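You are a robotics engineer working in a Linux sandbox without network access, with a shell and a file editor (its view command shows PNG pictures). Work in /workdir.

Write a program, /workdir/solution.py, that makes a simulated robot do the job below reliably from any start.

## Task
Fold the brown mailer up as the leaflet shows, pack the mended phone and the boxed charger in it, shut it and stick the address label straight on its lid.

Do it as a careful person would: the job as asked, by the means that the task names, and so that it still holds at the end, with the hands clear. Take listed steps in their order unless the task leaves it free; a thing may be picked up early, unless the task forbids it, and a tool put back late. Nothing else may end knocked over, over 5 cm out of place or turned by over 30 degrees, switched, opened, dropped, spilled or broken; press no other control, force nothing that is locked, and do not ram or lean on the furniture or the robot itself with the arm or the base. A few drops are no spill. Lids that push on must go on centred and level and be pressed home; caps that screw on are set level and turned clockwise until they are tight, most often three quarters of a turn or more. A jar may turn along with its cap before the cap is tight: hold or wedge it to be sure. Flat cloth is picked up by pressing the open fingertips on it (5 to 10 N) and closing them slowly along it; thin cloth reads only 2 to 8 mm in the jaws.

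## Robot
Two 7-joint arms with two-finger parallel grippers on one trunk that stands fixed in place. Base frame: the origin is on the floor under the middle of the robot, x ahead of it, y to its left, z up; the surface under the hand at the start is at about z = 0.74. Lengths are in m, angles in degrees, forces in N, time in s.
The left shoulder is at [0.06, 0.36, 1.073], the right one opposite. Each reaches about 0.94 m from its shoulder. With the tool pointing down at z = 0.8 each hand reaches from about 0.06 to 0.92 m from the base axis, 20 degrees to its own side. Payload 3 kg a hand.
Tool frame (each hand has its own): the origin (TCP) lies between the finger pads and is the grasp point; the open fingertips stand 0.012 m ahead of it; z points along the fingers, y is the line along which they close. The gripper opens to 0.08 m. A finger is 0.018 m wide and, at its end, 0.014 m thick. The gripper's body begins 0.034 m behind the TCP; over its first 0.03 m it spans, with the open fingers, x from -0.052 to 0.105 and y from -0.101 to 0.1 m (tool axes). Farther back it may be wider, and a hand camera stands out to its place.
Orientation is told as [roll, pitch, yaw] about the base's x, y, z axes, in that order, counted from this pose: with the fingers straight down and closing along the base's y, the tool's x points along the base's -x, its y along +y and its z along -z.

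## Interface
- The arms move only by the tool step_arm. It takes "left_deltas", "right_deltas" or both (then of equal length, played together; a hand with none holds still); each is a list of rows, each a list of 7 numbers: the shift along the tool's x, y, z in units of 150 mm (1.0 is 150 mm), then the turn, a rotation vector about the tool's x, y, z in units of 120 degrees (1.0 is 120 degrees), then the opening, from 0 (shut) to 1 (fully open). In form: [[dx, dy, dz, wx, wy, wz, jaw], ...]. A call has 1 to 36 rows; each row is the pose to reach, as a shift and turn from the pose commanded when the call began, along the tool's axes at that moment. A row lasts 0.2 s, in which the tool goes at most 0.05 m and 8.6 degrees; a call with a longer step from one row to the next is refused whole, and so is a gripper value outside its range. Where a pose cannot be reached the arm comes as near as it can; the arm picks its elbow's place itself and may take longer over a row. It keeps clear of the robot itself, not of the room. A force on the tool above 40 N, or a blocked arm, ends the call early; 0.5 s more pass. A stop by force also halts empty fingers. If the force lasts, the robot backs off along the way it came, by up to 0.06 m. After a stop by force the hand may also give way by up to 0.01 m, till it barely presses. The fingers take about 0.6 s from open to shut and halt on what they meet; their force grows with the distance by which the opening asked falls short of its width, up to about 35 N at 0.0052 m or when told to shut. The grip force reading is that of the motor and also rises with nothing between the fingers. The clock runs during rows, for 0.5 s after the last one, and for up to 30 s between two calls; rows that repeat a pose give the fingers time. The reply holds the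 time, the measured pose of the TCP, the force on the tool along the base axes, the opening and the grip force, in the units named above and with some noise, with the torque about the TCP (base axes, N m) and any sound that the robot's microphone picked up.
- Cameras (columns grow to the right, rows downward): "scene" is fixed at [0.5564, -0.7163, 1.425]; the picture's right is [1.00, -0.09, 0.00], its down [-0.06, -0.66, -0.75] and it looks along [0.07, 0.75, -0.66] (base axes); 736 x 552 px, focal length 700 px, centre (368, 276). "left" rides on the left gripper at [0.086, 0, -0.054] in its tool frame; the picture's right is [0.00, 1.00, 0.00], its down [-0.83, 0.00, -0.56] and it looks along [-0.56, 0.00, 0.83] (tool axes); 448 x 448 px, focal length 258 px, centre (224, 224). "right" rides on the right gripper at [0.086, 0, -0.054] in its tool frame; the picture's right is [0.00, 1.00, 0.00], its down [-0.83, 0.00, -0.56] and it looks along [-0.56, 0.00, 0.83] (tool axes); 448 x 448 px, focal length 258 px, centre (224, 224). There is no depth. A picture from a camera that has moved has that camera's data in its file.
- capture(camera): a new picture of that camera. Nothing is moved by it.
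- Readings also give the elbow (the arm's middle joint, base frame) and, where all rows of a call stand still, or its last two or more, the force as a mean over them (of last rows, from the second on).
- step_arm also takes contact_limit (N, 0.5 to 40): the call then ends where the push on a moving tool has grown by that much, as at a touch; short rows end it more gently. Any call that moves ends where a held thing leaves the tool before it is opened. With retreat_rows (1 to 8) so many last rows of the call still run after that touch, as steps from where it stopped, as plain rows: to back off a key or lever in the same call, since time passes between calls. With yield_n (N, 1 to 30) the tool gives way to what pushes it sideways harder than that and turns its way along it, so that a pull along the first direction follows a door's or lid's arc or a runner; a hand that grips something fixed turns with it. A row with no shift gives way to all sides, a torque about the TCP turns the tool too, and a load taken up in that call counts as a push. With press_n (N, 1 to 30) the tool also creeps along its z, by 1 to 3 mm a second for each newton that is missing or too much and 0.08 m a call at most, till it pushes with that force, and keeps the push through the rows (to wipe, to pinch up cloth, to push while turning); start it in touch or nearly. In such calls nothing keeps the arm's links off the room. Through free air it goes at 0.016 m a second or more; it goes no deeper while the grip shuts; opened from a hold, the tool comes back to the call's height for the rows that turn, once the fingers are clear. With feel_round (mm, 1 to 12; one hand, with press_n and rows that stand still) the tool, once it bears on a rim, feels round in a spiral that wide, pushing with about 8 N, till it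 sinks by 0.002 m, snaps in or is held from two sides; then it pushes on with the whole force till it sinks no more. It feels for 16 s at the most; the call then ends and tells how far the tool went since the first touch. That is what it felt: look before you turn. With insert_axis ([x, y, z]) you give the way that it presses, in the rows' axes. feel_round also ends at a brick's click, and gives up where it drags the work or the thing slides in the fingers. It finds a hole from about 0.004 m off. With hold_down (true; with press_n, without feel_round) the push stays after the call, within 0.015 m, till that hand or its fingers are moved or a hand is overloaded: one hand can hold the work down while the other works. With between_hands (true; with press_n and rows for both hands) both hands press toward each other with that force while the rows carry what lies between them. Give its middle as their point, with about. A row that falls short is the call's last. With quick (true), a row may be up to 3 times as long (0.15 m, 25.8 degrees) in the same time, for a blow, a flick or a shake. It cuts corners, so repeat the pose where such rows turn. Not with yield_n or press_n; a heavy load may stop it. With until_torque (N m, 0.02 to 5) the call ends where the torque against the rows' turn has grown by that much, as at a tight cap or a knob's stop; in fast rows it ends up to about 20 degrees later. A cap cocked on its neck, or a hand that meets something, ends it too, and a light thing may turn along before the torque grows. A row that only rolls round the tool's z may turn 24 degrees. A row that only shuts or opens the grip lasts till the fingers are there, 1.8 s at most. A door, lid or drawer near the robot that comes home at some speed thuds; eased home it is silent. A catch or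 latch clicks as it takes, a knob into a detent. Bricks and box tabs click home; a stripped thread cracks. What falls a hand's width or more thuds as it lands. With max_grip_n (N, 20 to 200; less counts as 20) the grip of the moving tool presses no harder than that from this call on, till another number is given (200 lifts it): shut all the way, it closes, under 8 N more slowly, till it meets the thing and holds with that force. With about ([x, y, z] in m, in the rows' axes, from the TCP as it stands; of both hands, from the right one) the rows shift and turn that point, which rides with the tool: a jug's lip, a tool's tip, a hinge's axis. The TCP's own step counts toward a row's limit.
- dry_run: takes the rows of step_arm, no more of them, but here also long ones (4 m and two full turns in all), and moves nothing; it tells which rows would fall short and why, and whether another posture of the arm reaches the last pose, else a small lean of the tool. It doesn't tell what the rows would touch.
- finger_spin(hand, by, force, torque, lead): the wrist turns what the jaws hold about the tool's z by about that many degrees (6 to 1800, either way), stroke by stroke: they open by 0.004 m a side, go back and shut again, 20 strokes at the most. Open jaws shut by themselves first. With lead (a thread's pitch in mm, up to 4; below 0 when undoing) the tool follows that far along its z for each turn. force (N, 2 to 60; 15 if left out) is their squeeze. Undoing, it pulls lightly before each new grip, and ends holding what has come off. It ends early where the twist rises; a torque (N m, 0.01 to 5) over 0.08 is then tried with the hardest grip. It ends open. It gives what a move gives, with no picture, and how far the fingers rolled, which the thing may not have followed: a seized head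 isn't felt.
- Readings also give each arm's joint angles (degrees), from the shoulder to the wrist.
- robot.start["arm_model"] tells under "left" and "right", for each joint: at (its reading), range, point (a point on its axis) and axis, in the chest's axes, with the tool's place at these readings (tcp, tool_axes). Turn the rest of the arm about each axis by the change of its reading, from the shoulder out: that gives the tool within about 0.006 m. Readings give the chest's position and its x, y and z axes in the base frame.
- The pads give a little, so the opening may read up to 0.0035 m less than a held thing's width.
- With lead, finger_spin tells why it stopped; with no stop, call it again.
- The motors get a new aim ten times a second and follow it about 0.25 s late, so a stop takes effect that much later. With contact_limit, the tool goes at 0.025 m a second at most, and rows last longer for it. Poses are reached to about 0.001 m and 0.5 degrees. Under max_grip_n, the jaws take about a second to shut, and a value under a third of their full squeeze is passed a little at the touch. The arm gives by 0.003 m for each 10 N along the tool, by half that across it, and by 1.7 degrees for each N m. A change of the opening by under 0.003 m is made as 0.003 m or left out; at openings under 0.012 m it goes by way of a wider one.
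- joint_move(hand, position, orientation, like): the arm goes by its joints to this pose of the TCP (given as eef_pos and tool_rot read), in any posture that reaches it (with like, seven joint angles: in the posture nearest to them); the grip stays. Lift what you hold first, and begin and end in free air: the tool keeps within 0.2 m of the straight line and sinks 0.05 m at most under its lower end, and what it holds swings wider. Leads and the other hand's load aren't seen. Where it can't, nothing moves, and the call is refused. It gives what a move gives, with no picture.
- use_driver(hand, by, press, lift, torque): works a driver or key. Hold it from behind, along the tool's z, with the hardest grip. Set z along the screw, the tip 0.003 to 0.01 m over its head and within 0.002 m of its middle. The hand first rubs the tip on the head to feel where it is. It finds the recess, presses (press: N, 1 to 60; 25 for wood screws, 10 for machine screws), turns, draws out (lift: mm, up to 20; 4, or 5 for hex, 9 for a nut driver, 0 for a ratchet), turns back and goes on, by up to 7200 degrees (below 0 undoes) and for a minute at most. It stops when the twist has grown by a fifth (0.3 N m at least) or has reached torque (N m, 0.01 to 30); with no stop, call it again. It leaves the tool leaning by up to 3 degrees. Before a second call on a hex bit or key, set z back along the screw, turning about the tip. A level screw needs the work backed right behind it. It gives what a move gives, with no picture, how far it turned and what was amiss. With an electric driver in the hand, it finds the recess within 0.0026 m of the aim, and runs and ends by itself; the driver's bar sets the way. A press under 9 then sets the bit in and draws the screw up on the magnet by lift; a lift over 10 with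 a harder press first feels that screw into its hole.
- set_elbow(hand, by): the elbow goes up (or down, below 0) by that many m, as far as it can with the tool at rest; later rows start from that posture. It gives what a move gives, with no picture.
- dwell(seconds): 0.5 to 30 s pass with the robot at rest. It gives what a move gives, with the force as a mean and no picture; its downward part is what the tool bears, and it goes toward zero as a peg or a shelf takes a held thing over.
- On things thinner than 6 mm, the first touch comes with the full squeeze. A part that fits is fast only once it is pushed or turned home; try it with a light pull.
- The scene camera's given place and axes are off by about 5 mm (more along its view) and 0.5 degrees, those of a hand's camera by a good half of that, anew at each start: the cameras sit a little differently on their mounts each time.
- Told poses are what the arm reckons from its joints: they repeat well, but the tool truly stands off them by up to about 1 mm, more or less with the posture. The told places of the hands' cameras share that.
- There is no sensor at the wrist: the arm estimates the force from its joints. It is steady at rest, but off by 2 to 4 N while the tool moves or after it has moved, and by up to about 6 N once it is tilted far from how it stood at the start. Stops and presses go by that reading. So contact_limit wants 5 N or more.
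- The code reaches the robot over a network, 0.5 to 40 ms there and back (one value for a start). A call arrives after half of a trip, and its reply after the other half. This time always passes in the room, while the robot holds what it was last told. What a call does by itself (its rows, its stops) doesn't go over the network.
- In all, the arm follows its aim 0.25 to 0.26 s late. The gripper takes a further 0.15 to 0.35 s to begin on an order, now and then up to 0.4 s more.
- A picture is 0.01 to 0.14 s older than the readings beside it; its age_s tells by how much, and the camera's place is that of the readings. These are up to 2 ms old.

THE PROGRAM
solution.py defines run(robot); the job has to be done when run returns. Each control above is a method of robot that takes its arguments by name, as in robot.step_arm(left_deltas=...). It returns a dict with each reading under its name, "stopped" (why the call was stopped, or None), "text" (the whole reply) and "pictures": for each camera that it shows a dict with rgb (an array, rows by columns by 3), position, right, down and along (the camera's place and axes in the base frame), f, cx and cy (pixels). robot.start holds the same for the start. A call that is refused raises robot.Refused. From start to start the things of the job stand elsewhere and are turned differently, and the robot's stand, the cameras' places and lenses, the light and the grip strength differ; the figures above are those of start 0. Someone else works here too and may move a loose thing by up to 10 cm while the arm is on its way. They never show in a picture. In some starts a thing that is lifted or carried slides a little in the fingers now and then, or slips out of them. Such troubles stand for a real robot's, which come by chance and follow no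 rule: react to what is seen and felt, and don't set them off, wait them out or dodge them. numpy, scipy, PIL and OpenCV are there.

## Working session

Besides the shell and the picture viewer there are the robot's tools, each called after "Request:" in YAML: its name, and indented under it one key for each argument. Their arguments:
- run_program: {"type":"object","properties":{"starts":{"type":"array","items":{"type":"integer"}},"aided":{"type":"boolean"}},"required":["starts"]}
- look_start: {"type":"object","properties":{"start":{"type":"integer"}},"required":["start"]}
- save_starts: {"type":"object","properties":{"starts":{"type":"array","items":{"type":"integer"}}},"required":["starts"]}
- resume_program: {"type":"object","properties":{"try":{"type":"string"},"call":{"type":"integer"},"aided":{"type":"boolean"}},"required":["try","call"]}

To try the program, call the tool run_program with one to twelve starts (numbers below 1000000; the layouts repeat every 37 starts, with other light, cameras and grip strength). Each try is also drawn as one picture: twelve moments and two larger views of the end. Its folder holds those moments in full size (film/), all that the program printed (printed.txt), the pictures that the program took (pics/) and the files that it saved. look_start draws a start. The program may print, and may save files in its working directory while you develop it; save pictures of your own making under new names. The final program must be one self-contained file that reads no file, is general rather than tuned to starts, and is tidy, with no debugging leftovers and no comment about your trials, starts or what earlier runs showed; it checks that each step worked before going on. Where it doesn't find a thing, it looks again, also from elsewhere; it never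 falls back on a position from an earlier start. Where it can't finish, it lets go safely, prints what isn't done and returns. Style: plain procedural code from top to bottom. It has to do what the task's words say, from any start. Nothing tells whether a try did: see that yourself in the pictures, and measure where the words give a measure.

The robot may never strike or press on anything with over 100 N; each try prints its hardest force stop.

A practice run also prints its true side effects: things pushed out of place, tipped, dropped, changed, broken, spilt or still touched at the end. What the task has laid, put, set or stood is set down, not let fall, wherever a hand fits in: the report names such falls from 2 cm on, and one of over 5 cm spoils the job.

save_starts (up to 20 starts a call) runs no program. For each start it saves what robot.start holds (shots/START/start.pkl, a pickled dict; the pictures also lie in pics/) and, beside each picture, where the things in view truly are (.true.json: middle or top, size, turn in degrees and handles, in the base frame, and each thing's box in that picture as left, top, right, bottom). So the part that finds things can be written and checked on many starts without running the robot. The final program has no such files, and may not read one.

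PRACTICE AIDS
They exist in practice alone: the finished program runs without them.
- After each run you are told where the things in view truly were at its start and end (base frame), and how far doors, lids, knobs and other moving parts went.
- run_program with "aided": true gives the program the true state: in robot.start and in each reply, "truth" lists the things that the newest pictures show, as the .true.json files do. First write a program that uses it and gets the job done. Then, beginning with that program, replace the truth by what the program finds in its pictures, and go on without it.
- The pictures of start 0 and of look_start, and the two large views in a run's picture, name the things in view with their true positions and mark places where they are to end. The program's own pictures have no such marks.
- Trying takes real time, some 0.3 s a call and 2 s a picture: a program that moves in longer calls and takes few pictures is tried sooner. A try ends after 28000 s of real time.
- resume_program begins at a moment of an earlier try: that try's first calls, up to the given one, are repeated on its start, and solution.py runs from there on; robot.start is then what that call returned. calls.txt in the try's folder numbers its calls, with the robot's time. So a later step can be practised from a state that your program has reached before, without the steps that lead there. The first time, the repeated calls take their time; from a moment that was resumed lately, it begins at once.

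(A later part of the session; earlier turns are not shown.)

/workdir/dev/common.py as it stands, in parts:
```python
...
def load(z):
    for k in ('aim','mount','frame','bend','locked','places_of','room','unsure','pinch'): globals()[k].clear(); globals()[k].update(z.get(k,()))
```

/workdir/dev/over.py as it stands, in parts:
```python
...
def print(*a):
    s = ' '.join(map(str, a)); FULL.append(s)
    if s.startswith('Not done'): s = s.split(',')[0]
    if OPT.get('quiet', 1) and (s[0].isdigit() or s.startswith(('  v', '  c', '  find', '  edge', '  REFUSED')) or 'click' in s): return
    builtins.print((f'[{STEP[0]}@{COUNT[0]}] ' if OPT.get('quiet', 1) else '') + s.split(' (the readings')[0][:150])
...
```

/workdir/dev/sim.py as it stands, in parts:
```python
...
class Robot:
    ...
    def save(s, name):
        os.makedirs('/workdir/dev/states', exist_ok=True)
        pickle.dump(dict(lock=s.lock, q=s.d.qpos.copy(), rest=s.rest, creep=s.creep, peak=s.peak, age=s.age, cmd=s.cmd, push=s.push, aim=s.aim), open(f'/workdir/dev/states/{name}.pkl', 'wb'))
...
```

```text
truly, parts that move: brown mailer left inner wall turns from 90 (shut) to 0 (open) degrees: -0 at the start, -0.1 to 154.6 on the way, 93.9 at the end; brown mailer left wall top turns from 90 (shut) to 0 (open) degrees: -0 at the start, -0 to 89.7 on the way, 85.4 at the end; brown mailer left outer wall turns from 90 (shut) to 0 (open) degrees: -0 at the start, -0.2 to 90.5 on the way, 89.5 at the end; brown mailer left front ear turns from 90 (shut) to 0 (open) degrees: -0 at the start, -78.6 to 172 on the way, 89.4 at the end; brown mailer left back ear turns from 90 (shut) to 0 (open) degrees: 0 at the start, 0 to 172 on the way, 89.5 at the end; brown mailer right lid wing turns from 90 (shut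) to 0 (open) degrees: 0 at the start, -3.4 to 172 on the way, 96.2 at the end; brown mailer right back ear turns from 90 (shut) to 0 (open) degrees: 0 at the start, 0 to 172 on the way, 89.5 at the end; brown mailer right inner wall turns from 90 (shut) to 0 (open) degrees: -0 at the start, -0 to 154.9 on the way, 95.1 at the end
Could not lift the front wall: stopped in row 8 (left hand): the force on the tool passed its limit at 40 N (the readings are from after the stop); the commanded pose is now the measured one
Could not lock the left side: stopped in row 7 (left hand): the force on the tool passed its limit at 40 N (the readings are from after the stop); the commanded pose is now the measured one
The mailer is folded, packed, shut and labelled.

start 227: the program ran to its end; ended at 1275 s after 681 calls; force stops 1, the hardest at 40 N; side effects: none; picture: runs/087_start227/film.png
truly, at the start (base frame, m): brown mailer middle [0.569, -0.129, 0.741], turned -129.0 degrees; mended phone middle [0.561, 0.184, 0.748], turned 136.0 degrees; brown mailer inside top [0.573, -0.132, 0.743], turned -129.0 degrees; boxed charger middle [0.758, 0.177, 0.749], turned -27.0 degrees; address label middle [0.497, -0.406, 0.815], turned -84.0 degrees; brown mailer right back ear middle [0.563, -0.264, 0.741], turned to 0.0 degrees (shut 90.0, open 0.0); label feeder middle [0.542, -0.401, 0.777], turned -84.0 degrees; brown mailer right lid wing middle [0.631, -0.307, 0.741], turned to 0.0 degrees (shut 90.0, open 0.0); brown mailer right outer wall middle [0.495, -0.223, 0.741], turned to -0.0 degrees (shut 90.0, open 0.0); earpiece middle [0.535, 0.32, 0.754], turned -90.0 degrees; display module middle [0.46, 0.32, 0.754], turned 90.0 degrees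; brown mailer back wall middle [0.632, -0.18, 0.741], turned to -0.0 degrees (shut 90.0, open 0.0); brown mailer right wall top middle [0.474, -0.248, 0.741], turned to -0.0 degrees (shut 90.0, open 0.0); brown mailer left front ear middle [0.576, 0.006, 0.741], turned to -0.0 degrees (shut 90.0, open 0.0); brown mailer right inner wall middle [0.455, -0.273, 0.741], turned to -0.0 degrees (shut 90.0, open 0.0); brown mailer lid middle [0.694, -0.229, 0.741], turned to -0.0 degrees (shut 90.0, open 0.0)
truly, at the end (base frame, m): address label middle [0.503, -0.006, 0.799], turned -90.0 degrees; brown mailer right wall top middle [0.505, -0.071, 0.8], turned to 85.1 degrees (shut 90.0, open 0.0); brown mailer left wall top middle [0.505, 0.104, 0.8], turned to 84.9 degrees (shut 90.0, open 0.0); brown mailer right lid wing middle [0.506, -0.06, 0.776], turned to 96.5 degrees (shut 90.0, open 0.0); brown mailer left lid wing middle [0.506, 0.094, 0.776], turned to 95.8 degrees (shut 90.0, open 0.0); brown mailer right outer wall middle [0.505, -0.074, 0.771], turned to 89.5 degrees (shut 90.0, open 0.0); brown mailer left outer wall middle [0.505, 0.108, 0.771], turned to 89.5 degrees (shut 90.0, open 0.0); brown mailer right inner wall middle [0.505, -0.067, 0.772], turned to 94.2 degrees (shut 90.0, open 0.0); brown mailer left inner wall middle [0.505, 0.101, 0.772], turned to 94.3 degrees (shut 90.0, open 0.0); brown mailer lid middle [0.505, 0.017, 0.797], turned to 91.5 degrees (shut 90.0, open 0.0); brown mailer front wall middle [0.453, 0.017, 0.77], turned to 89.3 degrees (shut 90.0, open 0.0); brown mailer tuck flap middle [0.456, 0.017, 0.769], turned to 88.1 degrees (shut 90.0, open 0.0); brown mailer back wall middle [0.556, 0.017, 0.771], turned to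 91.2 degrees (shut 90.0, open 0.0); display module middle [0.46, 0.32, 0.754], turned 90.0 degrees; earpiece middle [0.535, 0.32, 0.754], turned -90.0 degrees; keypad middle [0.615, 0.32, 0.756], turned -90.0 degrees
truly, parts that move: brown mailer right back ear turns from 90 (shut) to 0 (open) degrees: 0 at the start, 0 to 172 on the way, 89.5 at the end; brown mailer right lid wing turns from 90 (shut) to 0 (open) degrees: 0 at the start, -1.3 to 172 on the way, 96.5 at the end; brown mailer right outer wall turns from 90 (shut) to 0 (open) degrees: -0 at the start, -0.2 to 90.6 on the way, 89.5 at the end; brown mailer back wall turns from 90 (shut) to 0 (open) degrees: -0 at the start, -0.1 to 92.8 on the way, 91.2 at the end; brown mailer right wall top turns from 90 (shut) to 0 (open) degrees: -0 at the start, -0 to 89.5 on the way, 85.1 at the end; brown mailer left front ear turns from 90 (shut) to 0 (open) degrees: -0 at the start, -78.4 to 172 on the way, 89.4 at the end; brown mailer right inner wall turns from 90 (shut) to 0 (open) degrees: -0 at the start, -0 to 154.8 on the way, 94.2 at the end; brown mailer lid turns from 90 (shut) to 0 (open) degrees: -0 at the start, -104.5 to 91.5 on the way, 91.5 at the end
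Could not lift the front wall: stopped in row 8 (left hand): the force on the tool passed its limit at 40 N (the readings are from after the stop); the commanded pose is now the measured one
Could not pack the phone: stopped in row 2 (left hand): the held thing left the tool; the commanded pose is now the measured one
The mailer is folded, packed, shut and labelled.

start 228: the program ran to its end; ended at 1347 s after 709 calls; force stops 1, the hardest at 40 N; side effects: none; picture: runs/087_start228/film.png
truly, at the start (base frame, m): brown mailer middle [0.663, -0.154, 0.741], turned -21.0 degrees; mended phone middle [0.591, 0.156, 0.748], turned -174.0 degrees; brown mailer inside top [0.664, -0.151, 0.743], turned -21.0 degrees; boxed charger middle [0.694, 0.2, 0.749], turned 155.0 degrees; address label middle [0.57, -0.37, 0.815], turned -98.0 degrees; label feeder middle [0.615, -0.376, 0.777], turned -98.0 degrees; display module middle [0.56, 0.32, 0.754], turned 90.0 degrees; earpiece middle [0.635, 0.32, 0.754], turned -90.0 degrees; brown mailer left front ear middle [0.532, -0.188, 0.741], turned to -0.0 degrees (shut 90.0, open 0.0); brown mailer front wall middle [0.634, -0.229, 0.741], turned to 0.0 degrees (shut 90.0, open 0.0); keypad middle [0.715, 0.32, 0.756], turned -90.0 degrees; brown mailer left lid wing middle [0.627, 0.031, 0.741], turned to 0.0 degrees (shut 90.0, open 0.0); parts rest middle [0.66, 0.365, 0.746], turned -90.0 degrees; main board middle [0.58, 0.415, 0.754], turned -90.0 degrees; brown mailer left outer wall middle [0.551, -0.111, 0.741], turned to -0.0 degrees (shut 90.0, open 0.0); brown mailer left wall top middle [0.521, -0.099, 0.741], turned to -0.0 degrees (shut 90.0, open 0.0)
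truly, at the end (base frame, m): address label middle [0.59, -0.015, 0.799], turned -104.0 degrees; brown mailer left wall top middle [0.623, 0.092, 0.8], turned to 84.7 degrees (shut 90.0, open 0.0); brown mailer right wall top middle [0.576, -0.077, 0.8], turned to 84.4 degrees (shut 90.0, open 0.0); brown mailer left lid wing middle [0.622, 0.082, 0.776], turned to 96.1 degrees (shut 90.0, open 0.0); brown mailer right lid wing middle [0.58, -0.067, 0.776], turned to 95.9 degrees (shut 90.0, open 0.0); brown mailer left inner wall middle [0.622, 0.088, 0.772], turned to 94.5 degrees (shut 90.0, open 0.0); brown mailer right outer wall middle [0.576, -0.08, 0.771], turned to 89.5 degrees (shut 90.0, open 0.0); brown mailer left outer wall middle [0.624, 0.095, 0.771], turned to 89.5 degrees (shut 90.0, open 0.0); brown mailer right inner wall middle [0.578, -0.073, 0.772], turned to 94.8 degrees (shut 90.0, open 0.0); brown mailer lid middle [0.6, 0.007, 0.797], turned to 91.5 degrees (shut 90.0, open 0.0); brown mailer front wall middle [0.55, 0.021, 0.77], turned to 89.3 degrees (shut 90.0, open 0.0); brown mailer tuck flap middle [0.553, 0.021, 0.769], turned to 88.1 degrees (shut 90.0, open 0.0); brown mailer back wall middle [0.649, -0.006, 0.771], turned to 91.2 degrees (shut 90.0, open 0.0); display module middle [0.56, 0.32, 0.754], turned 90.0 degrees; label feeder middle [0.614, -0.376, 0.777], turned -98.0 degrees; keypad middle [0.715, 0.32, 0.756], turned -90.0 degrees
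truly, parts that move: brown mailer left front ear turns from 90 (shut) to 0 (open) degrees: -0 at the start, -76.2 to 172 on the way, 89.5 at the end; brown mailer front wall turns from 90 (shut) to 0 (open) degrees: 0 at the start, 0 to 162.5 on the way, 89.3 at the end; brown mailer left lid wing turns from 90 (shut) to 0 (open) degrees: 0 at the start, 0 to 172 on the way, 96.1 at the end; brown mailer left outer wall turns from 90 (shut) to 0 (open) degrees: -0 at the start, -0.2 to 90.6 on the way, 89.5 at the end; brown mailer left wall top turns from 90 (shut) to 0 (open) degrees: -0 at the start, -0 to 89 on the way, 84.7 at the end; brown mailer left inner wall turns from 90 (shut) to 0 (open) degrees: -0 at the start, -0.1 to 154.5 on the way, 94.5 at the end; brown mailer right front ear turns from 90 (shut) to 0 (open) degrees: -0 at the start, -76.2 to 172 on the way, 89.4 at the end; brown mailer left back ear turns from 90 (shut) to 0 (open) degrees: 0 at the start, 0 to 172 on the way, 89.5 at the end
Could not make room: stopped in row 11 (left hand): the held thing left the tool; the commanded pose is now the measured one
Could not fold the second back ear: stopped in row 7 (right hand): the force on the tool passed its limit at 40 N (the readings are from after the stop); the commanded pose is now the measured one
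The mailer is folded, packed, shut and labelled.

start 229: the program ran to its end; ended at 1214 s after 652 calls; force stops 0; side effects: none; picture: runs/087_start229/film.png
truly, at the start (base frame, m): brown mailer middle [0.705, 0.112, 0.741], turned 114.0 degrees; mended phone middle [0.573, 0.376, 0.748], turned 95.0 degrees; brown mailer inside top [0.701, 0.111, 0.743], turned 114.0 degrees; boxed charger middle [0.523, 0.278, 0.749], turned 163.0 degrees; address label middle [0.763, -0.244, 0.815], turned -61.0 degrees; brown mailer tuck flap middle [0.49, 0.017, 0.741], turned to -0.0 degrees (shut 90.0, open 0.0); brown mailer left lid wing middle [0.6, -0.044, 0.741], turned to 0.0 degrees (shut 90.0, open 0.0); brown mailer lid middle [0.559, 0.048, 0.741], turned to -0.0 degrees (shut 90.0, open 0.0); display module middle [0.56, 0.47, 0.754], turned 90.0 degrees; brown mailer right lid wing middle [0.518, 0.139, 0.741], turned to 0.0 degrees (shut 90.0, open 0.0); brown mailer right inner wall middle [0.63, 0.28, 0.741], turned to 0.0 degrees (shut 90.0, open 0.0); brown mailer right back ear middle [0.588, 0.181, 0.741], turned to 0.0 degrees (shut 90.0, open 0.0); brown mailer left back ear middle [0.677, -0.02, 0.741], turned to 0.0 degrees (shut 90.0, open 0.0); brown mailer back wall middle [0.631, 0.08, 0.741], turned to -0.0 degrees (shut 90.0, open 0.0); brown mailer right wall top middle [0.643, 0.252, 0.741], turned to 0.0 degrees (shut 90.0, open 0.0); earpiece middle [0.635, 0.47, 0.754], turned -90.0 degrees
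truly, at the end (base frame, m): address label middle [0.596, 0.056, 0.799], turned -90.0 degrees; brown mailer left wall top middle [0.597, 0.167, 0.8], turned to 85.8 degrees (shut 90.0, open 0.0); brown mailer right wall top middle [0.599, -0.008, 0.8], turned to 84.3 degrees (shut 90.0, open 0.0); brown mailer left lid wing middle [0.598, 0.157, 0.776], turned to 96.4 degrees (shut 90.0, open 0.0); brown mailer right lid wing middle [0.6, 0.002, 0.776], turned to 96.7 degrees (shut 90.0, open 0.0); brown mailer left outer wall middle [0.597, 0.17, 0.771], turned to 89.5 degrees (shut 90.0, open 0.0); brown mailer left inner wall middle [0.597, 0.163, 0.772], turned to 93.4 degrees (shut 90.0, open 0.0); brown mailer right outer wall middle [0.599, -0.012, 0.771], turned to 89.5 degrees (shut 90.0, open 0.0); brown mailer right inner wall middle [0.599, -0.004, 0.772], turned to 94.9 degrees (shut 90.0, open 0.0); brown mailer lid middle [0.599, 0.079, 0.797], turned to 91.5 degrees (shut 90.0, open 0.0); brown mailer front wall middle [0.546, 0.079, 0.77], turned to 89.3 degrees (shut 90.0, open 0.0); brown mailer tuck flap middle [0.549, 0.079, 0.769], turned to 88.1 degrees (shut 90.0, open 0.0); brown mailer back wall middle [0.649, 0.08, 0.771], turned to 91.2 degrees (shut 90.0, open 0.0); label feeder middle [0.803, -0.222, 0.777], turned -61.0 degrees; display module middle [0.56, 0.47, 0.754], turned 90.0 degrees; keypad middle [0.715, 0.47, 0.756], turned -90.0 degrees
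truly, parts that move: brown mailer tuck flap turns from 90 (shut) to 0 (open) degrees: -0 at the start, -1.9 to 125.6 on the way, 88.1 at the end; brown mailer left lid wing turns from 90 (shut) to 0 (open) degrees: 0 at the start, 0 to 172 on the way, 96.4 at the end; brown mailer lid turns from 90 (shut) to 0 (open) degrees: -0 at the start, -104.4 to 91.5 on the way, 91.5 at the end; brown mailer right lid wing turns from 90 (shut) to 0 (open) degrees: 0 at the start, -3.5 to 172 on the way, 96.7 at the end; brown mailer right inner wall turns from 90 (shut) to 0 (open) degrees: 0 at the start, 0 to 154.7 on the way, 94.9 at the end; brown mailer right back ear turns from 90 (shut) to 0 (open) degrees: 0 at the start, 0 to 172 on the way, 89.5 at the end; brown mailer left back ear turns from 90 (shut) to 0 (open) degrees: 0 at the start, 0 to 172 on the way, 89.5 at the end; brown mailer back wall turns from 90 (shut) to 0 (open) degrees: -0 at the start, -0.2 to 92.8 on the way, 91.2 at the end
The mailer is folded, packed, shut and labelled.

start 230: the program ran to its end; ended at 1188 s after 658 calls; force stops 0; side effects: none; picture: runs/087_start230/film.png
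truly, at the start (base frame, m): brown mailer middle [0.521, -0.092, 0.741], turned -80.0 degrees; mended phone middle [0.464, 0.195, 0.748], turned -169.0 degrees; brown mailer inside top [0.525, -0.092, 0.743], turned -80.0 degrees; boxed charger middle [0.599, 0.167, 0.749], turned 50.0 degrees; address label middle [0.652, -0.333, 0.815], turned -117.0 degrees; earpiece middle [0.535, 0.32, 0.754], turned -90.0 degrees; brown mailer left inner wall middle [0.49, 0.089, 0.741], turned to -0.0 degrees (shut 90.0, open 0.0); keypad middle [0.615, 0.32, 0.756], turned -90.0 degrees; brown mailer left wall top middle [0.495, 0.058, 0.741], turned to -0.0 degrees (shut 90.0, open 0.0); display module middle [0.46, 0.32, 0.754], turned 90.0 degrees; brown mailer left back ear middle [0.58, 0.029, 0.741], turned to 0.0 degrees (shut 90.0, open 0.0); brown mailer left outer wall middle [0.501, 0.026, 0.741], turned to -0.0 degrees (shut 90.0, open 0.0); brown mailer right wall top middle [0.546, -0.242, 0.741], turned to -0.0 degrees (shut 90.0, open 0.0); brown mailer right inner wall middle [0.552, -0.273, 0.741], turned to -0.0 degrees (shut 90.0, open 0.0); brown mailer right outer wall middle [0.541, -0.211, 0.741], turned to -0.0 degrees (shut 90.0, open 0.0); parts rest middle [0.56, 0.365, 0.746], turned -90.0 degrees
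truly, at the end (base frame, m): address label middle [0.506, -0.039, 0.799], turned -91.0 degrees; brown mailer left wall top middle [0.51, 0.071, 0.8], turned to 86.0 degrees (shut 90.0, open 0.0); brown mailer right wall top middle [0.507, -0.104, 0.8], turned to 85.6 degrees (shut 90.0, open 0.0); brown mailer left lid wing middle [0.511, 0.061, 0.776], turned to 95.4 degrees (shut 90.0, open 0.0); brown mailer right lid wing middle [0.508, -0.094, 0.776], turned to 95.6 degrees (shut 90.0, open 0.0); brown mailer left outer wall middle [0.51, 0.074, 0.771], turned to 89.5 degrees (shut 90.0, open 0.0); brown mailer left inner wall middle [0.51, 0.067, 0.772], turned to 93.2 degrees (shut 90.0, open 0.0); brown mailer right outer wall middle [0.506, -0.108, 0.771], turned to 89.5 degrees (shut 90.0, open 0.0); brown mailer right inner wall middle [0.507, -0.101, 0.772], turned to 93.6 degrees (shut 90.0, open 0.0); brown mailer lid middle [0.509, -0.017, 0.797], turned to 91.5 degrees (shut 90.0, open 0.0); brown mailer front wall middle [0.456, -0.016, 0.77], turned to 89.3 degrees (shut 90.0, open 0.0); brown mailer tuck flap middle [0.459, -0.016, 0.769], turned to 88.1 degrees (shut 90.0, open 0.0); brown mailer back wall middle [0.559, -0.018, 0.771], turned to 91.2 degrees (shut 90.0, open 0.0); display module middle [0.46, 0.32, 0.754], turned 90.0 degrees; keypad middle [0.615, 0.32, 0.756], turned -90.0 degrees; label feeder middle [0.692, -0.353, 0.777], turned -117.0 degrees
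truly, parts that move: brown mailer left inner wall turns from 90 (shut) to 0 (open) degrees: -0 at the start, -0 to 155 on the way, 93.2 at the end; brown mailer left wall top turns from 90 (shut) to 0 (open) degrees: -0 at the start, -0 to 89.6 on the way, 86 at the end; brown mailer left back ear turns from 90 (shut) to 0 (open) degrees: 0 at the start, 0 to 172 on the way, 89.5 at the end; brown mailer left outer wall turns from 90 (shut) to 0 (open) degrees: -0 at the start, -0.2 to 90.5 on the way, 89.5 at the end; brown mailer right wall top turns from 90 (shut) to 0 (open) degrees: -0 at the start, -0 to 89.6 on the way, 85.6 at the end; brown mailer right inner wall turns from 90 (shut) to 0 (open) degrees: -0 at the start, -0 to 155 on the way, 93.6 at the end; brown mailer right outer wall turns from 90 (shut) to 0 (open) degrees: -0 at the start, -0.3 to 90.6 on the way, 89.5 at the end; brown mailer right front ear turns from 90 (shut) to 0 (open) degrees: -0 at the start, -78.7 to 172 on the way, 89.5 at the end
The mailer is folded, packed, shut and labelled.

start 231: the program ran to its end; ended at 1218 s after 667 calls; force stops 0; side effects: none; picture: runs/087_start231/film.png
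truly, at the start (base frame, m): brown mailer middle [0.587, -0.108, 0.741], turned -101.0 degrees; mended phone middle [0.55, 0.21, 0.748], turned -123.0 degrees; brown mailer inside top [0.591, -0.109, 0.743], turned -101.0 degrees; boxed charger middle [0.791, 0.109, 0.749], turned 11.0 degrees; address label middle [0.599, -0.434, 0.815], turned -67.0 degrees; brown mailer left inner wall middle [0.624, 0.072, 0.741], turned to -0.0 degrees (shut 90.0, open 0.0); display module middle [0.56, 0.32, 0.754], turned 90.0 degrees; brown mailer left wall top middle [0.618, 0.041, 0.741], turned to -0.0 degrees (shut 90.0, open 0.0); brown mailer left front ear middle [0.532, 0.015, 0.741], turned to -0.0 degrees (shut 90.0, open 0.0); earpiece middle [0.635, 0.32, 0.754], turned -90.0 degrees; label feeder middle [0.641, -0.416, 0.777], turned -67.0 degrees; brown mailer left outer wall middle [0.611, 0.01, 0.741], turned to -0.0 degrees (shut 90.0, open 0.0); brown mailer right inner wall middle [0.551, -0.288, 0.741], turned to -0.0 degrees (shut 90.0, open 0.0); brown mailer right wall top middle [0.557, -0.257, 0.741], turned to -0.0 degrees (shut 90.0, open 0.0); keypad middle [0.715, 0.32, 0.756], turned -90.0 degrees; parts rest middle [0.66, 0.365, 0.746], turned -90.0 degrees
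truly, at the end (base frame, m): address label middle [0.595, -0.023, 0.799], turned -90.0 degrees; brown mailer left wall top middle [0.6, 0.086, 0.8], turned to 86.8 degrees (shut 90.0, open 0.0); brown mailer right wall top middle [0.595, -0.089, 0.8], turned to 85.4 degrees (shut 90.0, open 0.0); brown mailer left lid wing middle [0.6, 0.075, 0.776], turned to 96.1 degrees (shut 90.0, open 0.0); brown mailer right lid wing middle [0.596, -0.079, 0.776], turned to 95.6 degrees (shut 90.0, open 0.0); brown mailer left outer wall middle [0.6, 0.089, 0.771], turned to 89.5 degrees (shut 90.0, open 0.0); brown mailer left inner wall middle [0.6, 0.082, 0.772], turned to 92.4 degrees (shut 90.0, open 0.0); brown mailer right outer wall middle [0.595, -0.093, 0.771], turned to 89.5 degrees (shut 90.0, open 0.0); brown mailer right inner wall middle [0.595, -0.086, 0.772], turned to 93.8 degrees (shut 90.0, open 0.0); brown mailer lid middle [0.598, -0.002, 0.797], turned to 91.5 degrees (shut 90.0, open 0.0); brown mailer front wall middle [0.545, 0.0, 0.77], turned to 89.3 degrees (shut 90.0, open 0.0); brown mailer tuck flap middle [0.548, 0.0, 0.769], turned to 88.1 degrees (shut 90.0, open 0.0); brown mailer back wall middle [0.648, -0.003, 0.771], turned to 91.2 degrees (shut 90.0, open 0.0); display module middle [0.56, 0.32, 0.754], turned 90.0 degrees; earpiece middle [0.635, 0.32, 0.754], turned -90.0 degrees; keypad middle [0.715, 0.32, 0.756], turned -90.0 degrees
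truly, parts that move: brown mailer left inner wall turns from 90 (shut) to 0 (open) degrees: -0 at the start, -0 to 154.5 on the way, 92.4 at the end; brown mailer left wall top turns from 90 (shut) to 0 (open) degrees: -0 at the start, -0 to 90.2 on the way, 86.8 at the end; brown mailer left front ear turns from 90 (shut) to 0 (open) degrees: -0 at the start, -77.7 to 172 on the way, 89.4 at the end; brown mailer left outer wall turns from 90 (shut) to 0 (open) degrees: -0 at the start, -0.1 to 90.5 on the way, 89.5 at the end; brown mailer right inner wall turns from 90 (shut) to 0 (open) degrees: -0 at the start, -0 to 155 on the way, 93.8 at the end; brown mailer right wall top turns from 90 (shut) to 0 (open) degrees: -0 at the start, -0 to 89.5 on the way, 85.4 at the end; brown mailer right outer wall turns from 90 (shut) to 0 (open) degrees: -0 at the start, -0.3 to 90.5 on the way, 89.5 at the end; brown mailer right front ear turns from 90 (shut) to 0 (open) degrees: -0 at the start, -77.7 to 172 on the way, 89.4 at the end
The mailer is folded, packed, shut and labelled.

start 232: the program ran to its end; ended at 1246 s after 686 calls; force stops 1, the hardest at 40 N; side effects: none; picture: runs/087_start232/film.png
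truly, at the start (base frame, m): brown mailer middle [0.496, 0.0, 0.741], turned -56.0 degrees; mended phone middle [0.722, 0.212, 0.748], turned -109.0 degrees; brown mailer inside top [0.5, 0.002, 0.743], turned -56.0 degrees; boxed charger middle [0.458, 0.26, 0.749], turned 118.0 degrees; address label middle [0.598, -0.279, 0.815], turned -62.0 degrees; brown mailer right front ear middle [0.493, -0.136, 0.741], turned to -0.0 degrees (shut 90.0, open 0.0); label feeder middle [0.637, -0.258, 0.777], turned -62.0 degrees; brown mailer right wall top middle [0.582, -0.126, 0.741], turned to -0.0 degrees (shut 90.0, open 0.0); brown mailer right outer wall middle [0.564, -0.099, 0.741], turned to -0.0 degrees (shut 90.0, open 0.0); brown mailer right inner wall middle [0.6, -0.152, 0.741], turned to -0.0 degrees (shut 90.0, open 0.0); brown mailer front wall middle [0.43, -0.046, 0.741], turned to 0.0 degrees (shut 90.0, open 0.0); brown mailer left lid wing middle [0.571, 0.173, 0.741], turned to 0.0 degrees (shut 90.0, open 0.0); earpiece middle [0.535, 0.42, 0.754], turned -90.0 degrees; display module middle [0.46, 0.42, 0.754], turned 90.0 degrees; brown mailer left back ear middle [0.499, 0.135, 0.741], turned to 0.0 degrees (shut 90.0, open 0.0); brown mailer right back ear middle [0.624, -0.046, 0.741], turned to 0.0 degrees (shut 90.0, open 0.0)
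truly, at the end (base frame, m): address label middle [0.496, 0.066, 0.799], turned -92.0 degrees; brown mailer right wall top middle [0.497, -0.001, 0.8], turned to 85.6 degrees (shut 90.0, open 0.0); brown mailer left wall top middle [0.504, 0.174, 0.8], turned to 87.3 degrees (shut 90.0, open 0.0); brown mailer left lid wing middle [0.504, 0.164, 0.776], turned to 95.8 degrees (shut 90.0, open 0.0); brown mailer right lid wing middle [0.498, 0.009, 0.776], turned to 95.3 degrees (shut 90.0, open 0.0); brown mailer left outer wall middle [0.504, 0.178, 0.771], turned to 89.5 degrees (shut 90.0, open 0.0); brown mailer right outer wall middle [0.496, -0.004, 0.771], turned to 89.5 degrees (shut 90.0, open 0.0); brown mailer right inner wall middle [0.497, 0.003, 0.772], turned to 93.7 degrees (shut 90.0, open 0.0); brown mailer left inner wall middle [0.504, 0.171, 0.772], turned to 92.0 degrees (shut 90.0, open 0.0); brown mailer lid middle [0.501, 0.087, 0.797], turned to 91.5 degrees (shut 90.0, open 0.0); brown mailer front wall middle [0.448, 0.089, 0.77], turned to 89.3 degrees (shut 90.0, open 0.0); brown mailer tuck flap middle [0.451, 0.089, 0.769], turned to 88.1 degrees (shut 90.0, open 0.0); brown mailer back wall middle [0.551, 0.085, 0.771], turned to 91.2 degrees (shut 90.0, open 0.0); display module middle [0.46, 0.42, 0.754], turned 90.0 degrees; earpiece middle [0.535, 0.42, 0.754], turned -90.0 degrees; label feeder middle [0.637, -0.258, 0.777], turned -62.0 degrees
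truly, parts that move: brown mailer right front ear turns from 90 (shut) to 0 (open) degrees: -0 at the start, -78.3 to 172 on the way, 89.4 at the end; brown mailer right wall top turns from 90 (shut) to 0 (open) degrees: -0 at the start, -0 to 89.9 on the way, 85.6 at the end; brown mailer right outer wall turns from 90 (shut) to 0 (open) degrees: -0 at the start, -0.3 to 91 on the way, 89.5 at the end; brown mailer right inner wall turns from 90 (shut) to 0 (open) degrees: -0 at the start, -0 to 154.8 on the way, 93.7 at the end; brown mailer front wall turns from 90 (shut) to 0 (open) degrees: 0 at the start, 0 to 163.1 on the way, 89.3 at the end; brown mailer left lid wing turns from 90 (shut) to 0 (open) degrees: 0 at the start, 0 to 172 on the way, 95.8 at the end; brown mailer left back ear turns from 90 (shut) to 0 (open) degrees: 0 at the start, 0 to 172 on the way, 89.5 at the end; brown mailer right back ear turns from 90 (shut) to 0 (open) degrees: 0 at the start, 0 to 172 on the way, 89.5 at the end
Could not lock the left side: stopped in row 1 (left hand): the force on the tool passed its limit at 40 N (the readings are from after the stop); the commanded pose is now the measured one
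The mailer is folded, packed, shut and labelled.

start 233: the program ran to its end; ended at 1245 s after 655 calls; force stops 0; side effects: none; picture: runs/087_start233/film.png
truly, at the start (base frame, m): brown mailer middle [0.64, -0.198, 0.741], turned -113.0 degrees; mended phone middle [0.615, 0.156, 0.748], turned 120.0 degrees; brown mailer inside top [0.644, -0.199, 0.743], turned -113.0 degrees; boxed charger middle [0.805, 0.062, 0.749], turned -88.0 degrees; address label middle [0.761, -0.457, 0.815], turned -76.0 degrees; display module middle [0.61, 0.27, 0.754], turned 90.0 degrees; earpiece middle [0.685, 0.27, 0.754], turned -90.0 degrees; keypad middle [0.765, 0.27, 0.756], turned -90.0 degrees; parts rest middle [0.71, 0.315, 0.746], turned -90.0 degrees; main board middle [0.63, 0.365, 0.754], turned -90.0 degrees; brown mailer right front ear middle [0.525, -0.268, 0.741], turned to -0.0 degrees (shut 90.0, open 0.0); brown mailer left inner wall middle [0.713, -0.029, 0.741], turned to -0.0 degrees (shut 90.0, open 0.0); brown mailer right wall top middle [0.581, -0.338, 0.741], turned to -0.0 degrees (shut 90.0, open 0.0); brown mailer right inner wall middle [0.568, -0.367, 0.741], turned to -0.0 degrees (shut 90.0, open 0.0); brown mailer right outer wall middle [0.593, -0.308, 0.741], turned to -0.0 degrees (shut 90.0, open 0.0); brown mailer left front ear middle [0.611, -0.066, 0.741], turned to -0.0 degrees (shut 90.0, open 0.0)
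truly, at the end (base frame, m): address label middle [0.648, -0.06, 0.799], turned -90.0 degrees; brown mailer left wall top middle [0.651, 0.052, 0.8], turned to 84.8 degrees (shut 90.0, open 0.0); brown mailer right wall top middle [0.651, -0.124, 0.8], turned to 85.3 degrees (shut 90.0, open 0.0); brown mailer left lid wing middle [0.652, 0.041, 0.776], turned to 95.9 degrees (shut 90.0, open 0.0); brown mailer right lid wing middle [0.652, -0.113, 0.776], turned to 95.8 degrees (shut 90.0, open 0.0); brown mailer left outer wall middle [0.651, 0.055, 0.771], turned to 89.5 degrees (shut 90.0, open 0.0); brown mailer left inner wall middle [0.651, 0.048, 0.772], turned to 94.5 degrees (shut 90.0, open 0.0); brown mailer right outer wall middle [0.651, -0.127, 0.771], turned to 89.5 degrees (shut 90.0, open 0.0); brown mailer right inner wall middle [0.651, -0.12, 0.772], turned to 94.0 degrees (shut 90.0, open 0.0); brown mailer lid middle [0.651, -0.036, 0.797], turned to 91.5 degrees (shut 90.0, open 0.0); brown mailer front wall middle [0.599, -0.036, 0.77], turned to 89.3 degrees (shut 90.0, open 0.0); brown mailer tuck flap middle [0.602, -0.036, 0.769], turned to 88.1 degrees (shut 90.0, open 0.0); brown mailer back wall middle [0.702, -0.036, 0.771], turned to 91.2 degrees (shut 90.0, open 0.0); display module middle [0.61, 0.27, 0.754], turned 90.0 degrees; keypad middle [0.765, 0.27, 0.756], turned -90.0 degrees; parts rest middle [0.71, 0.315, 0.746], turned -90.0 degrees
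truly, parts that move: brown mailer right front ear turns from 90 (shut) to 0 (open) degrees: -0 at the start, -78.7 to 172 on the way, 89.4 at the end; brown mailer left inner wall turns from 90 (shut) to 0 (open) degrees: -0 at the start, -0.1 to 154.8 on the way, 94.5 at the end; brown mailer right wall top turns from 90 (shut) to 0 (open) degrees: -0 at the start, -0 to 89.6 on the way, 85.3 at the end; brown mailer right inner wall turns from 90 (shut) to 0 (open) degrees: -0 at the start, -0 to 154.6 on the way, 94 at the end; brown mailer right outer wall turns from 90 (shut) to 0 (open) degrees: -0 at the start, -0.3 to 90.6 on the way, 89.5 at the end; brown mailer left front ear turns from 90 (shut) to 0 (open) degrees: -0 at the start, -78.7 to 172 on the way, 89.4 at the end; brown mailer front wall turns from 90 (shut) to 0 (open) degrees: 0 at the start, 0 to 163.2 on the way, 89.3 at the end; brown mailer right back ear turns from 90 (shut) to 0 (open) degrees: 0 at the start, 0 to 172 on the way, 89.5 at the end
The mailer is folded, packed, shut and labelled.

start 234: the program ran to its end; ended at 1274 s after 691 calls; force stops 1, the hardest at 40 N; side effects: none; picture: runs/087_start234/film.png
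truly, at the start (base frame, m): brown mailer middle [0.51, -0.202, 0.741], turned -103.0 degrees; mended phone middle [0.502, 0.123, 0.748], turned 77.0 degrees; brown mailer inside top [0.514, -0.203, 0.743], turned -103.0 degrees; boxed charger middle [0.673, 0.048, 0.749], turned 115.0 degrees; address label middle [0.524, -0.486, 0.815], turned -55.0 degrees; label feeder middle [0.56, -0.46, 0.777], turned -55.0 degrees; brown mailer right inner wall middle [0.47, -0.381, 0.741], turned to -0.0 degrees (shut 90.0, open 0.0); brown mailer right wall top middle [0.477, -0.35, 0.741], turned to -0.0 degrees (shut 90.0, open 0.0); brown mailer right outer wall middle [0.484, -0.319, 0.741], turned to -0.0 degrees (shut 90.0, open 0.0); brown mailer right back ear middle [0.564, -0.326, 0.741], turned to 0.0 degrees (shut 90.0, open 0.0); brown mailer right front ear middle [0.409, -0.292, 0.741], turned to -0.0 degrees (shut 90.0, open 0.0); brown mailer right lid wing middle [0.644, -0.335, 0.741], turned to 0.0 degrees (shut 90.0, open 0.0); brown mailer back wall middle [0.589, -0.219, 0.741], turned to -0.0 degrees (shut 90.0, open 0.0); keypad middle [0.615, 0.27, 0.756], turned -90.0 degrees; brown mailer front wall middle [0.432, -0.184, 0.741], turned to 0.0 degrees (shut 90.0, open 0.0); brown mailer lid middle [0.666, -0.236, 0.741], turned to -0.0 degrees (shut 90.0, open 0.0)
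truly, at the end (base frame, m): address label middle [0.499, -0.056, 0.799], turned -91.0 degrees; brown mailer left wall top middle [0.504, 0.056, 0.8], turned to 87.5 degrees (shut 90.0, open 0.0); brown mailer right wall top middle [0.499, -0.12, 0.8], turned to 85.0 degrees (shut 90.0, open 0.0); brown mailer left lid wing middle [0.505, 0.045, 0.776], turned to 95.7 degrees (shut 90.0, open 0.0); brown mailer right lid wing middle [0.501, -0.11, 0.776], turned to 95.2 degrees (shut 90.0, open 0.0); brown mailer left outer wall middle [0.505, 0.059, 0.771], turned to 89.5 degrees (shut 90.0, open 0.0); brown mailer left inner wall middle [0.504, 0.052, 0.772], turned to 91.8 degrees (shut 90.0, open 0.0); brown mailer right outer wall middle [0.499, -0.123, 0.771], turned to 89.5 degrees (shut 90.0, open 0.0); brown mailer right inner wall middle [0.499, -0.116, 0.772], turned to 94.3 degrees (shut 90.0, open 0.0); brown mailer lid middle [0.502, -0.032, 0.797], turned to 91.5 degrees (shut 90.0, open 0.0); brown mailer front wall middle [0.45, -0.031, 0.77], turned to 89.3 degrees (shut 90.0, open 0.0); brown mailer tuck flap middle [0.453, -0.031, 0.769], turned to 88.1 degrees (shut 90.0, open 0.0); brown mailer back wall middle [0.553, -0.034, 0.771], turned to 91.2 degrees (shut 90.0, open 0.0); display module middle [0.46, 0.27, 0.754], turned 90.0 degrees; keypad middle [0.615, 0.27, 0.756], turned -90.0 degrees; parts rest middle [0.56, 0.315, 0.746], turned -90.0 degrees
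truly, parts that move: brown mailer right inner wall turns from 90 (shut) to 0 (open) degrees: -0 at the start, -0 to 154.9 on the way, 94.3 at the end; brown mailer right wall top turns from 90 (shut) to 0 (open) degrees: -0 at the start, -0 to 89.6 on the way, 85 at the end; brown mailer right outer wall turns from 90 (shut) to 0 (open) degrees: -0 at the start, -0.2 to 90.5 on the way, 89.5 at the end; brown mailer right back ear turns from 90 (shut) to 0 (open) degrees: 0 at the start, 0 to 172 on the way, 89.5 at the end; brown mailer right front ear turns from 90 (shut) to 0 (open) degrees: -0 at the start, -77.8 to 172 on the way, 89.5 at the end; brown mailer right lid wing turns from 90 (shut) to 0 (open) degrees: 0 at the start, -3.1 to 172 on the way, 95.2 at the end; brown mailer back wall turns from 90 (shut) to 0 (open) degrees: -0 at the start, -0.1 to 92.8 on the way, 91.2 at the end; brown mailer front wall turns from 90 (shut) to 0 (open) degrees: 0 at the start, 0 to 163 on the way, 89.3 at the end
Could not lift the front wall: stopped in row 8 (left hand): the force on the tool passed its limit at 40 N (the readings are from after the stop); the commanded pose is now the measured one
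The mailer is folded, packed, shut and labelled.

start 256: the program ran to its end; ended at 1231 s after 661 calls; force stops 0; side effects: none; picture: runs/087_start256/film.png
truly, at the start (base frame, m): brown mailer middle [0.583, 0.034, 0.741], turned -90.0 degrees; mended phone middle [0.657, 0.289, 0.748], turned -148.0 degrees; brown mailer inside top [0.587, 0.034, 0.743], turned -90.0 degrees; boxed charger middle [0.833, 0.226, 0.749], turned 32.0 degrees; address label middle [0.734, -0.276, 0.815], turned -120.0 degrees; brown mailer right inner wall middle [0.583, -0.15, 0.741], turned to -0.0 degrees (shut 90.0, open 0.0); brown mailer right wall top middle [0.583, -0.119, 0.741], turned to -0.0 degrees (shut 90.0, open 0.0); brown mailer left front ear middle [0.503, 0.144, 0.741], turned to -0.0 degrees (shut 90.0, open 0.0); brown mailer right outer wall middle [0.583, -0.086, 0.741], turned to -0.0 degrees (shut 90.0, open 0.0); brown mailer left inner wall middle [0.582, 0.218, 0.741], turned to 0.0 degrees (shut 90.0, open 0.0); brown mailer left wall top middle [0.582, 0.186, 0.741], turned to 0.0 degrees (shut 90.0, open 0.0); brown mailer right front ear middle [0.504, -0.076, 0.741], turned to -0.0 degrees (shut 90.0, open 0.0); brown mailer left outer wall middle [0.582, 0.154, 0.741], turned to -0.0 degrees (shut 90.0, open 0.0); label feeder middle [0.774, -0.298, 0.777], turned -120.0 degrees; brown mailer right back ear middle [0.662, -0.076, 0.741], turned to 0.0 degrees (shut 90.0, open 0.0); brown mailer front wall middle [0.502, 0.034, 0.741], turned to -0.0 degrees (shut 90.0, open 0.0)
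truly, at the end (base frame, m): address label middle [0.647, 0.046, 0.799], turned -90.0 degrees; brown mailer left wall top middle [0.647, 0.157, 0.8], turned to 85.6 degrees (shut 90.0, open 0.0); brown mailer right wall top middle [0.649, -0.018, 0.8], turned to 84.6 degrees (shut 90.0, open 0.0); brown mailer left lid wing middle [0.648, 0.147, 0.776], turned to 96.2 degrees (shut 90.0, open 0.0); brown mailer right lid wing middle [0.65, -0.008, 0.776], turned to 95.5 degrees (shut 90.0, open 0.0); brown mailer left outer wall middle [0.647, 0.161, 0.771], turned to 89.5 degrees (shut 90.0, open 0.0); brown mailer left inner wall middle [0.647, 0.154, 0.772], turned to 93.7 degrees (shut 90.0, open 0.0); brown mailer right outer wall middle [0.649, -0.021, 0.771], turned to 89.5 degrees (shut 90.0, open 0.0); brown mailer right inner wall middle [0.649, -0.014, 0.772], turned to 94.7 degrees (shut 90.0, open 0.0); brown mailer lid middle [0.648, 0.07, 0.797], turned to 91.5 degrees (shut 90.0, open 0.0); brown mailer front wall middle [0.596, 0.069, 0.77], turned to 89.3 degrees (shut 90.0, open 0.0); brown mailer tuck flap middle [0.599, 0.069, 0.769], turned to 88.1 degrees (shut 90.0, open 0.0); brown mailer back wall middle [0.699, 0.07, 0.771], turned to 91.2 degrees (shut 90.0, open 0.0); display module middle [0.61, 0.42, 0.754], turned 90.0 degrees; label feeder middle [0.773, -0.298, 0.777], turned -120.0 degrees; keypad middle [0.765, 0.42, 0.756], turned -90.0 degrees
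truly, parts that move: brown mailer right inner wall turns from 90 (shut) to 0 (open) degrees: -0 at the start, -0 to 154.5 on the way, 94.7 at the end; brown mailer right wall top turns from 90 (shut) to 0 (open) degrees: -0 at the start, -0 to 89.3 on the way, 84.6 at the end; brown mailer left front ear turns from 90 (shut) to 0 (open) degrees: -0 at the start, -78 to 172 on the way, 89.5 at the end; brown mailer right outer wall turns from 90 (shut) to 0 (open) degrees: -0 at the start, -0.2 to 90.6 on the way, 89.5 at the end; brown mailer left inner wall turns from 90 (shut) to 0 (open) degrees: 0 at the start, 0 to 154.6 on the way, 93.7 at the end; brown mailer left wall top turns from 90 (shut) to 0 (open) degrees: 0 at the start, 0 to 89.6 on the way, 85.6 at the end; brown mailer right front ear turns from 90 (shut) to 0 (open) degrees: -0 at the start, -78 to 172 on the way, 89.4 at the end; brown mailer left outer wall turns from 90 (shut) to 0 (open) degrees: -0 at the start, -0.2 to 90.5 on the way, 89.5 at the end
The mailer is folded, packed, shut and labelled.
```

```bash
cd /workdir && cmp solution.py final_087.py && echo same && wc -l solution.py && ls -d runs/087_start* && ls runs/087_start224 && ls runs/087_start224/pics | tail -8 && cat $(ls runs/087_start224/pics/*_left.json | tail -1)
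```

```text
same
1574 solution.py
runs/087_start224
runs/087_start225
runs/087_start226
runs/087_start227
runs/087_start228
runs/087_start229
runs/087_start230
runs/087_start231
runs/087_start232
runs/087_start233
runs/087_start234
runs/087_start256
calls.txt
film
film.png
pics
printed.txt
solution.py
721_left.json
721_left.png
722_right.json
722_right.png
723_left.json
723_left.png
724_right.json
724_right.png
{"position": [0.4464, 0.1922, 1.0816], "right": [0.8463, 0.5328, -0.002], "down": [0.4206, -0.6658, 0.6163], "along": [0.327, -0.5225, -0.7875], "f": 258.3, "cx": 224.0, "cy": 224.0, "age_s": 0.019}
```

```bash
cd /workdir && cat > /tmp/chk.py <<'E'
import glob, json, os
from PIL import Image, ImageDraw
runs=sorted(glob.glob('runs/087_start*'))
A=Image.new('RGB',(448*4,448*3)); B=Image.new('RGB',(448*4,448*3))
for i,r in enumerate(runs):
    js=sorted(glob.glob(r+'/pics/*_left.json'), key=lambda p:int(os.path.basename(p).split('_')[0]))
    inside=None
    for j in js:
        d=json.load(open(j))
        if abs(d['position'][2]-0.996)<0.006 and d['along'][2]<-0.9: inside=j
    for M,j in ((A,inside),(B,js[-1])):
        if j is None: print('none',r); continue
        im=Image.open(j[:-5]+'.png').convert('RGB')
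        ImageDraw.Draw(im).text((5,5),r.split('start')[1]+' '+os.path.basename(j),fill=(255,0,0))
        M.paste(im,(448*(i%4),448*(i//4)))
A.save('view/a.png'); B.save('view/b.png')
E
python3 /tmp/chk.py; for r in runs/087_start*; do echo $r; tail -n 6 $r/printed.txt; done
```

```text
none runs/087_start224
none runs/087_start225
none runs/087_start226
none runs/087_start227
none runs/087_start228
none runs/087_start229
none runs/087_start230
none runs/087_start231
none runs/087_start232
none runs/087_start233
none runs/087_start234
none runs/087_start256
runs/087_start224
Could not make room: stopped in row 12 (left hand): the held thing left the tool; the commanded pose is now the measured one
The mailer is folded, packed, shut and labelled.
runs/087_start225
Could not pack the phone: stopped in row 1 (left hand): the held thing left the tool; the commanded pose is now the measured one
The mailer is folded, packed, shut and labelled.
runs/087_start226
Could not lift the front wall: stopped in row 8 (left hand): the force on the tool passed its limit at 40 N (the readings are from after the stop); the commanded pose is now the measured one
Could not lock the left side: stopped in row 7 (left hand): the force on the tool passed its limit at 40 N (the readings are from after the stop); the commanded pose is now the measured one
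The mailer is folded, packed, shut and labelled.
runs/087_start227
Could not lift the front wall: stopped in row 8 (left hand): the force on the tool passed its limit at 40 N (the readings are from after the stop); the commanded pose is now the measured one
Could not pack the phone: stopped in row 2 (left hand): the held thing left the tool; the commanded pose is now the measured one
The mailer is folded, packed, shut and labelled.
runs/087_start228
Could not make room: stopped in row 11 (left hand): the held thing left the tool; the commanded pose is now the measured one
Could not fold the second back ear: stopped in row 7 (right hand): the force on the tool passed its limit at 40 N (the readings are from after the stop); the commanded pose is now the measured one
The mailer is folded, packed, shut and labelled.
runs/087_start229
The mailer is folded, packed, shut and labelled.
runs/087_start230
The mailer is folded, packed, shut and labelled.
runs/087_start231
The mailer is folded, packed, shut and labelled.
runs/087_start232
Could not lock the left side: stopped in row 1 (left hand): the force on the tool passed its limit at 40 N (the readings are from after the stop); the commanded pose is now the measured one
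The mailer is folded, packed, shut and labelled.
runs/087_start233
The mailer is folded, packed, shut and labelled.
runs/087_start234
Could not lift the front wall: stopped in row 8 (left hand): the force on the tool passed its limit at 40 N (the readings are from after the stop); the commanded pose is now the measured one
The mailer is folded, packed, shut and labelled.
runs/087_start256
The mailer is folded, packed, shut and labelled.
```

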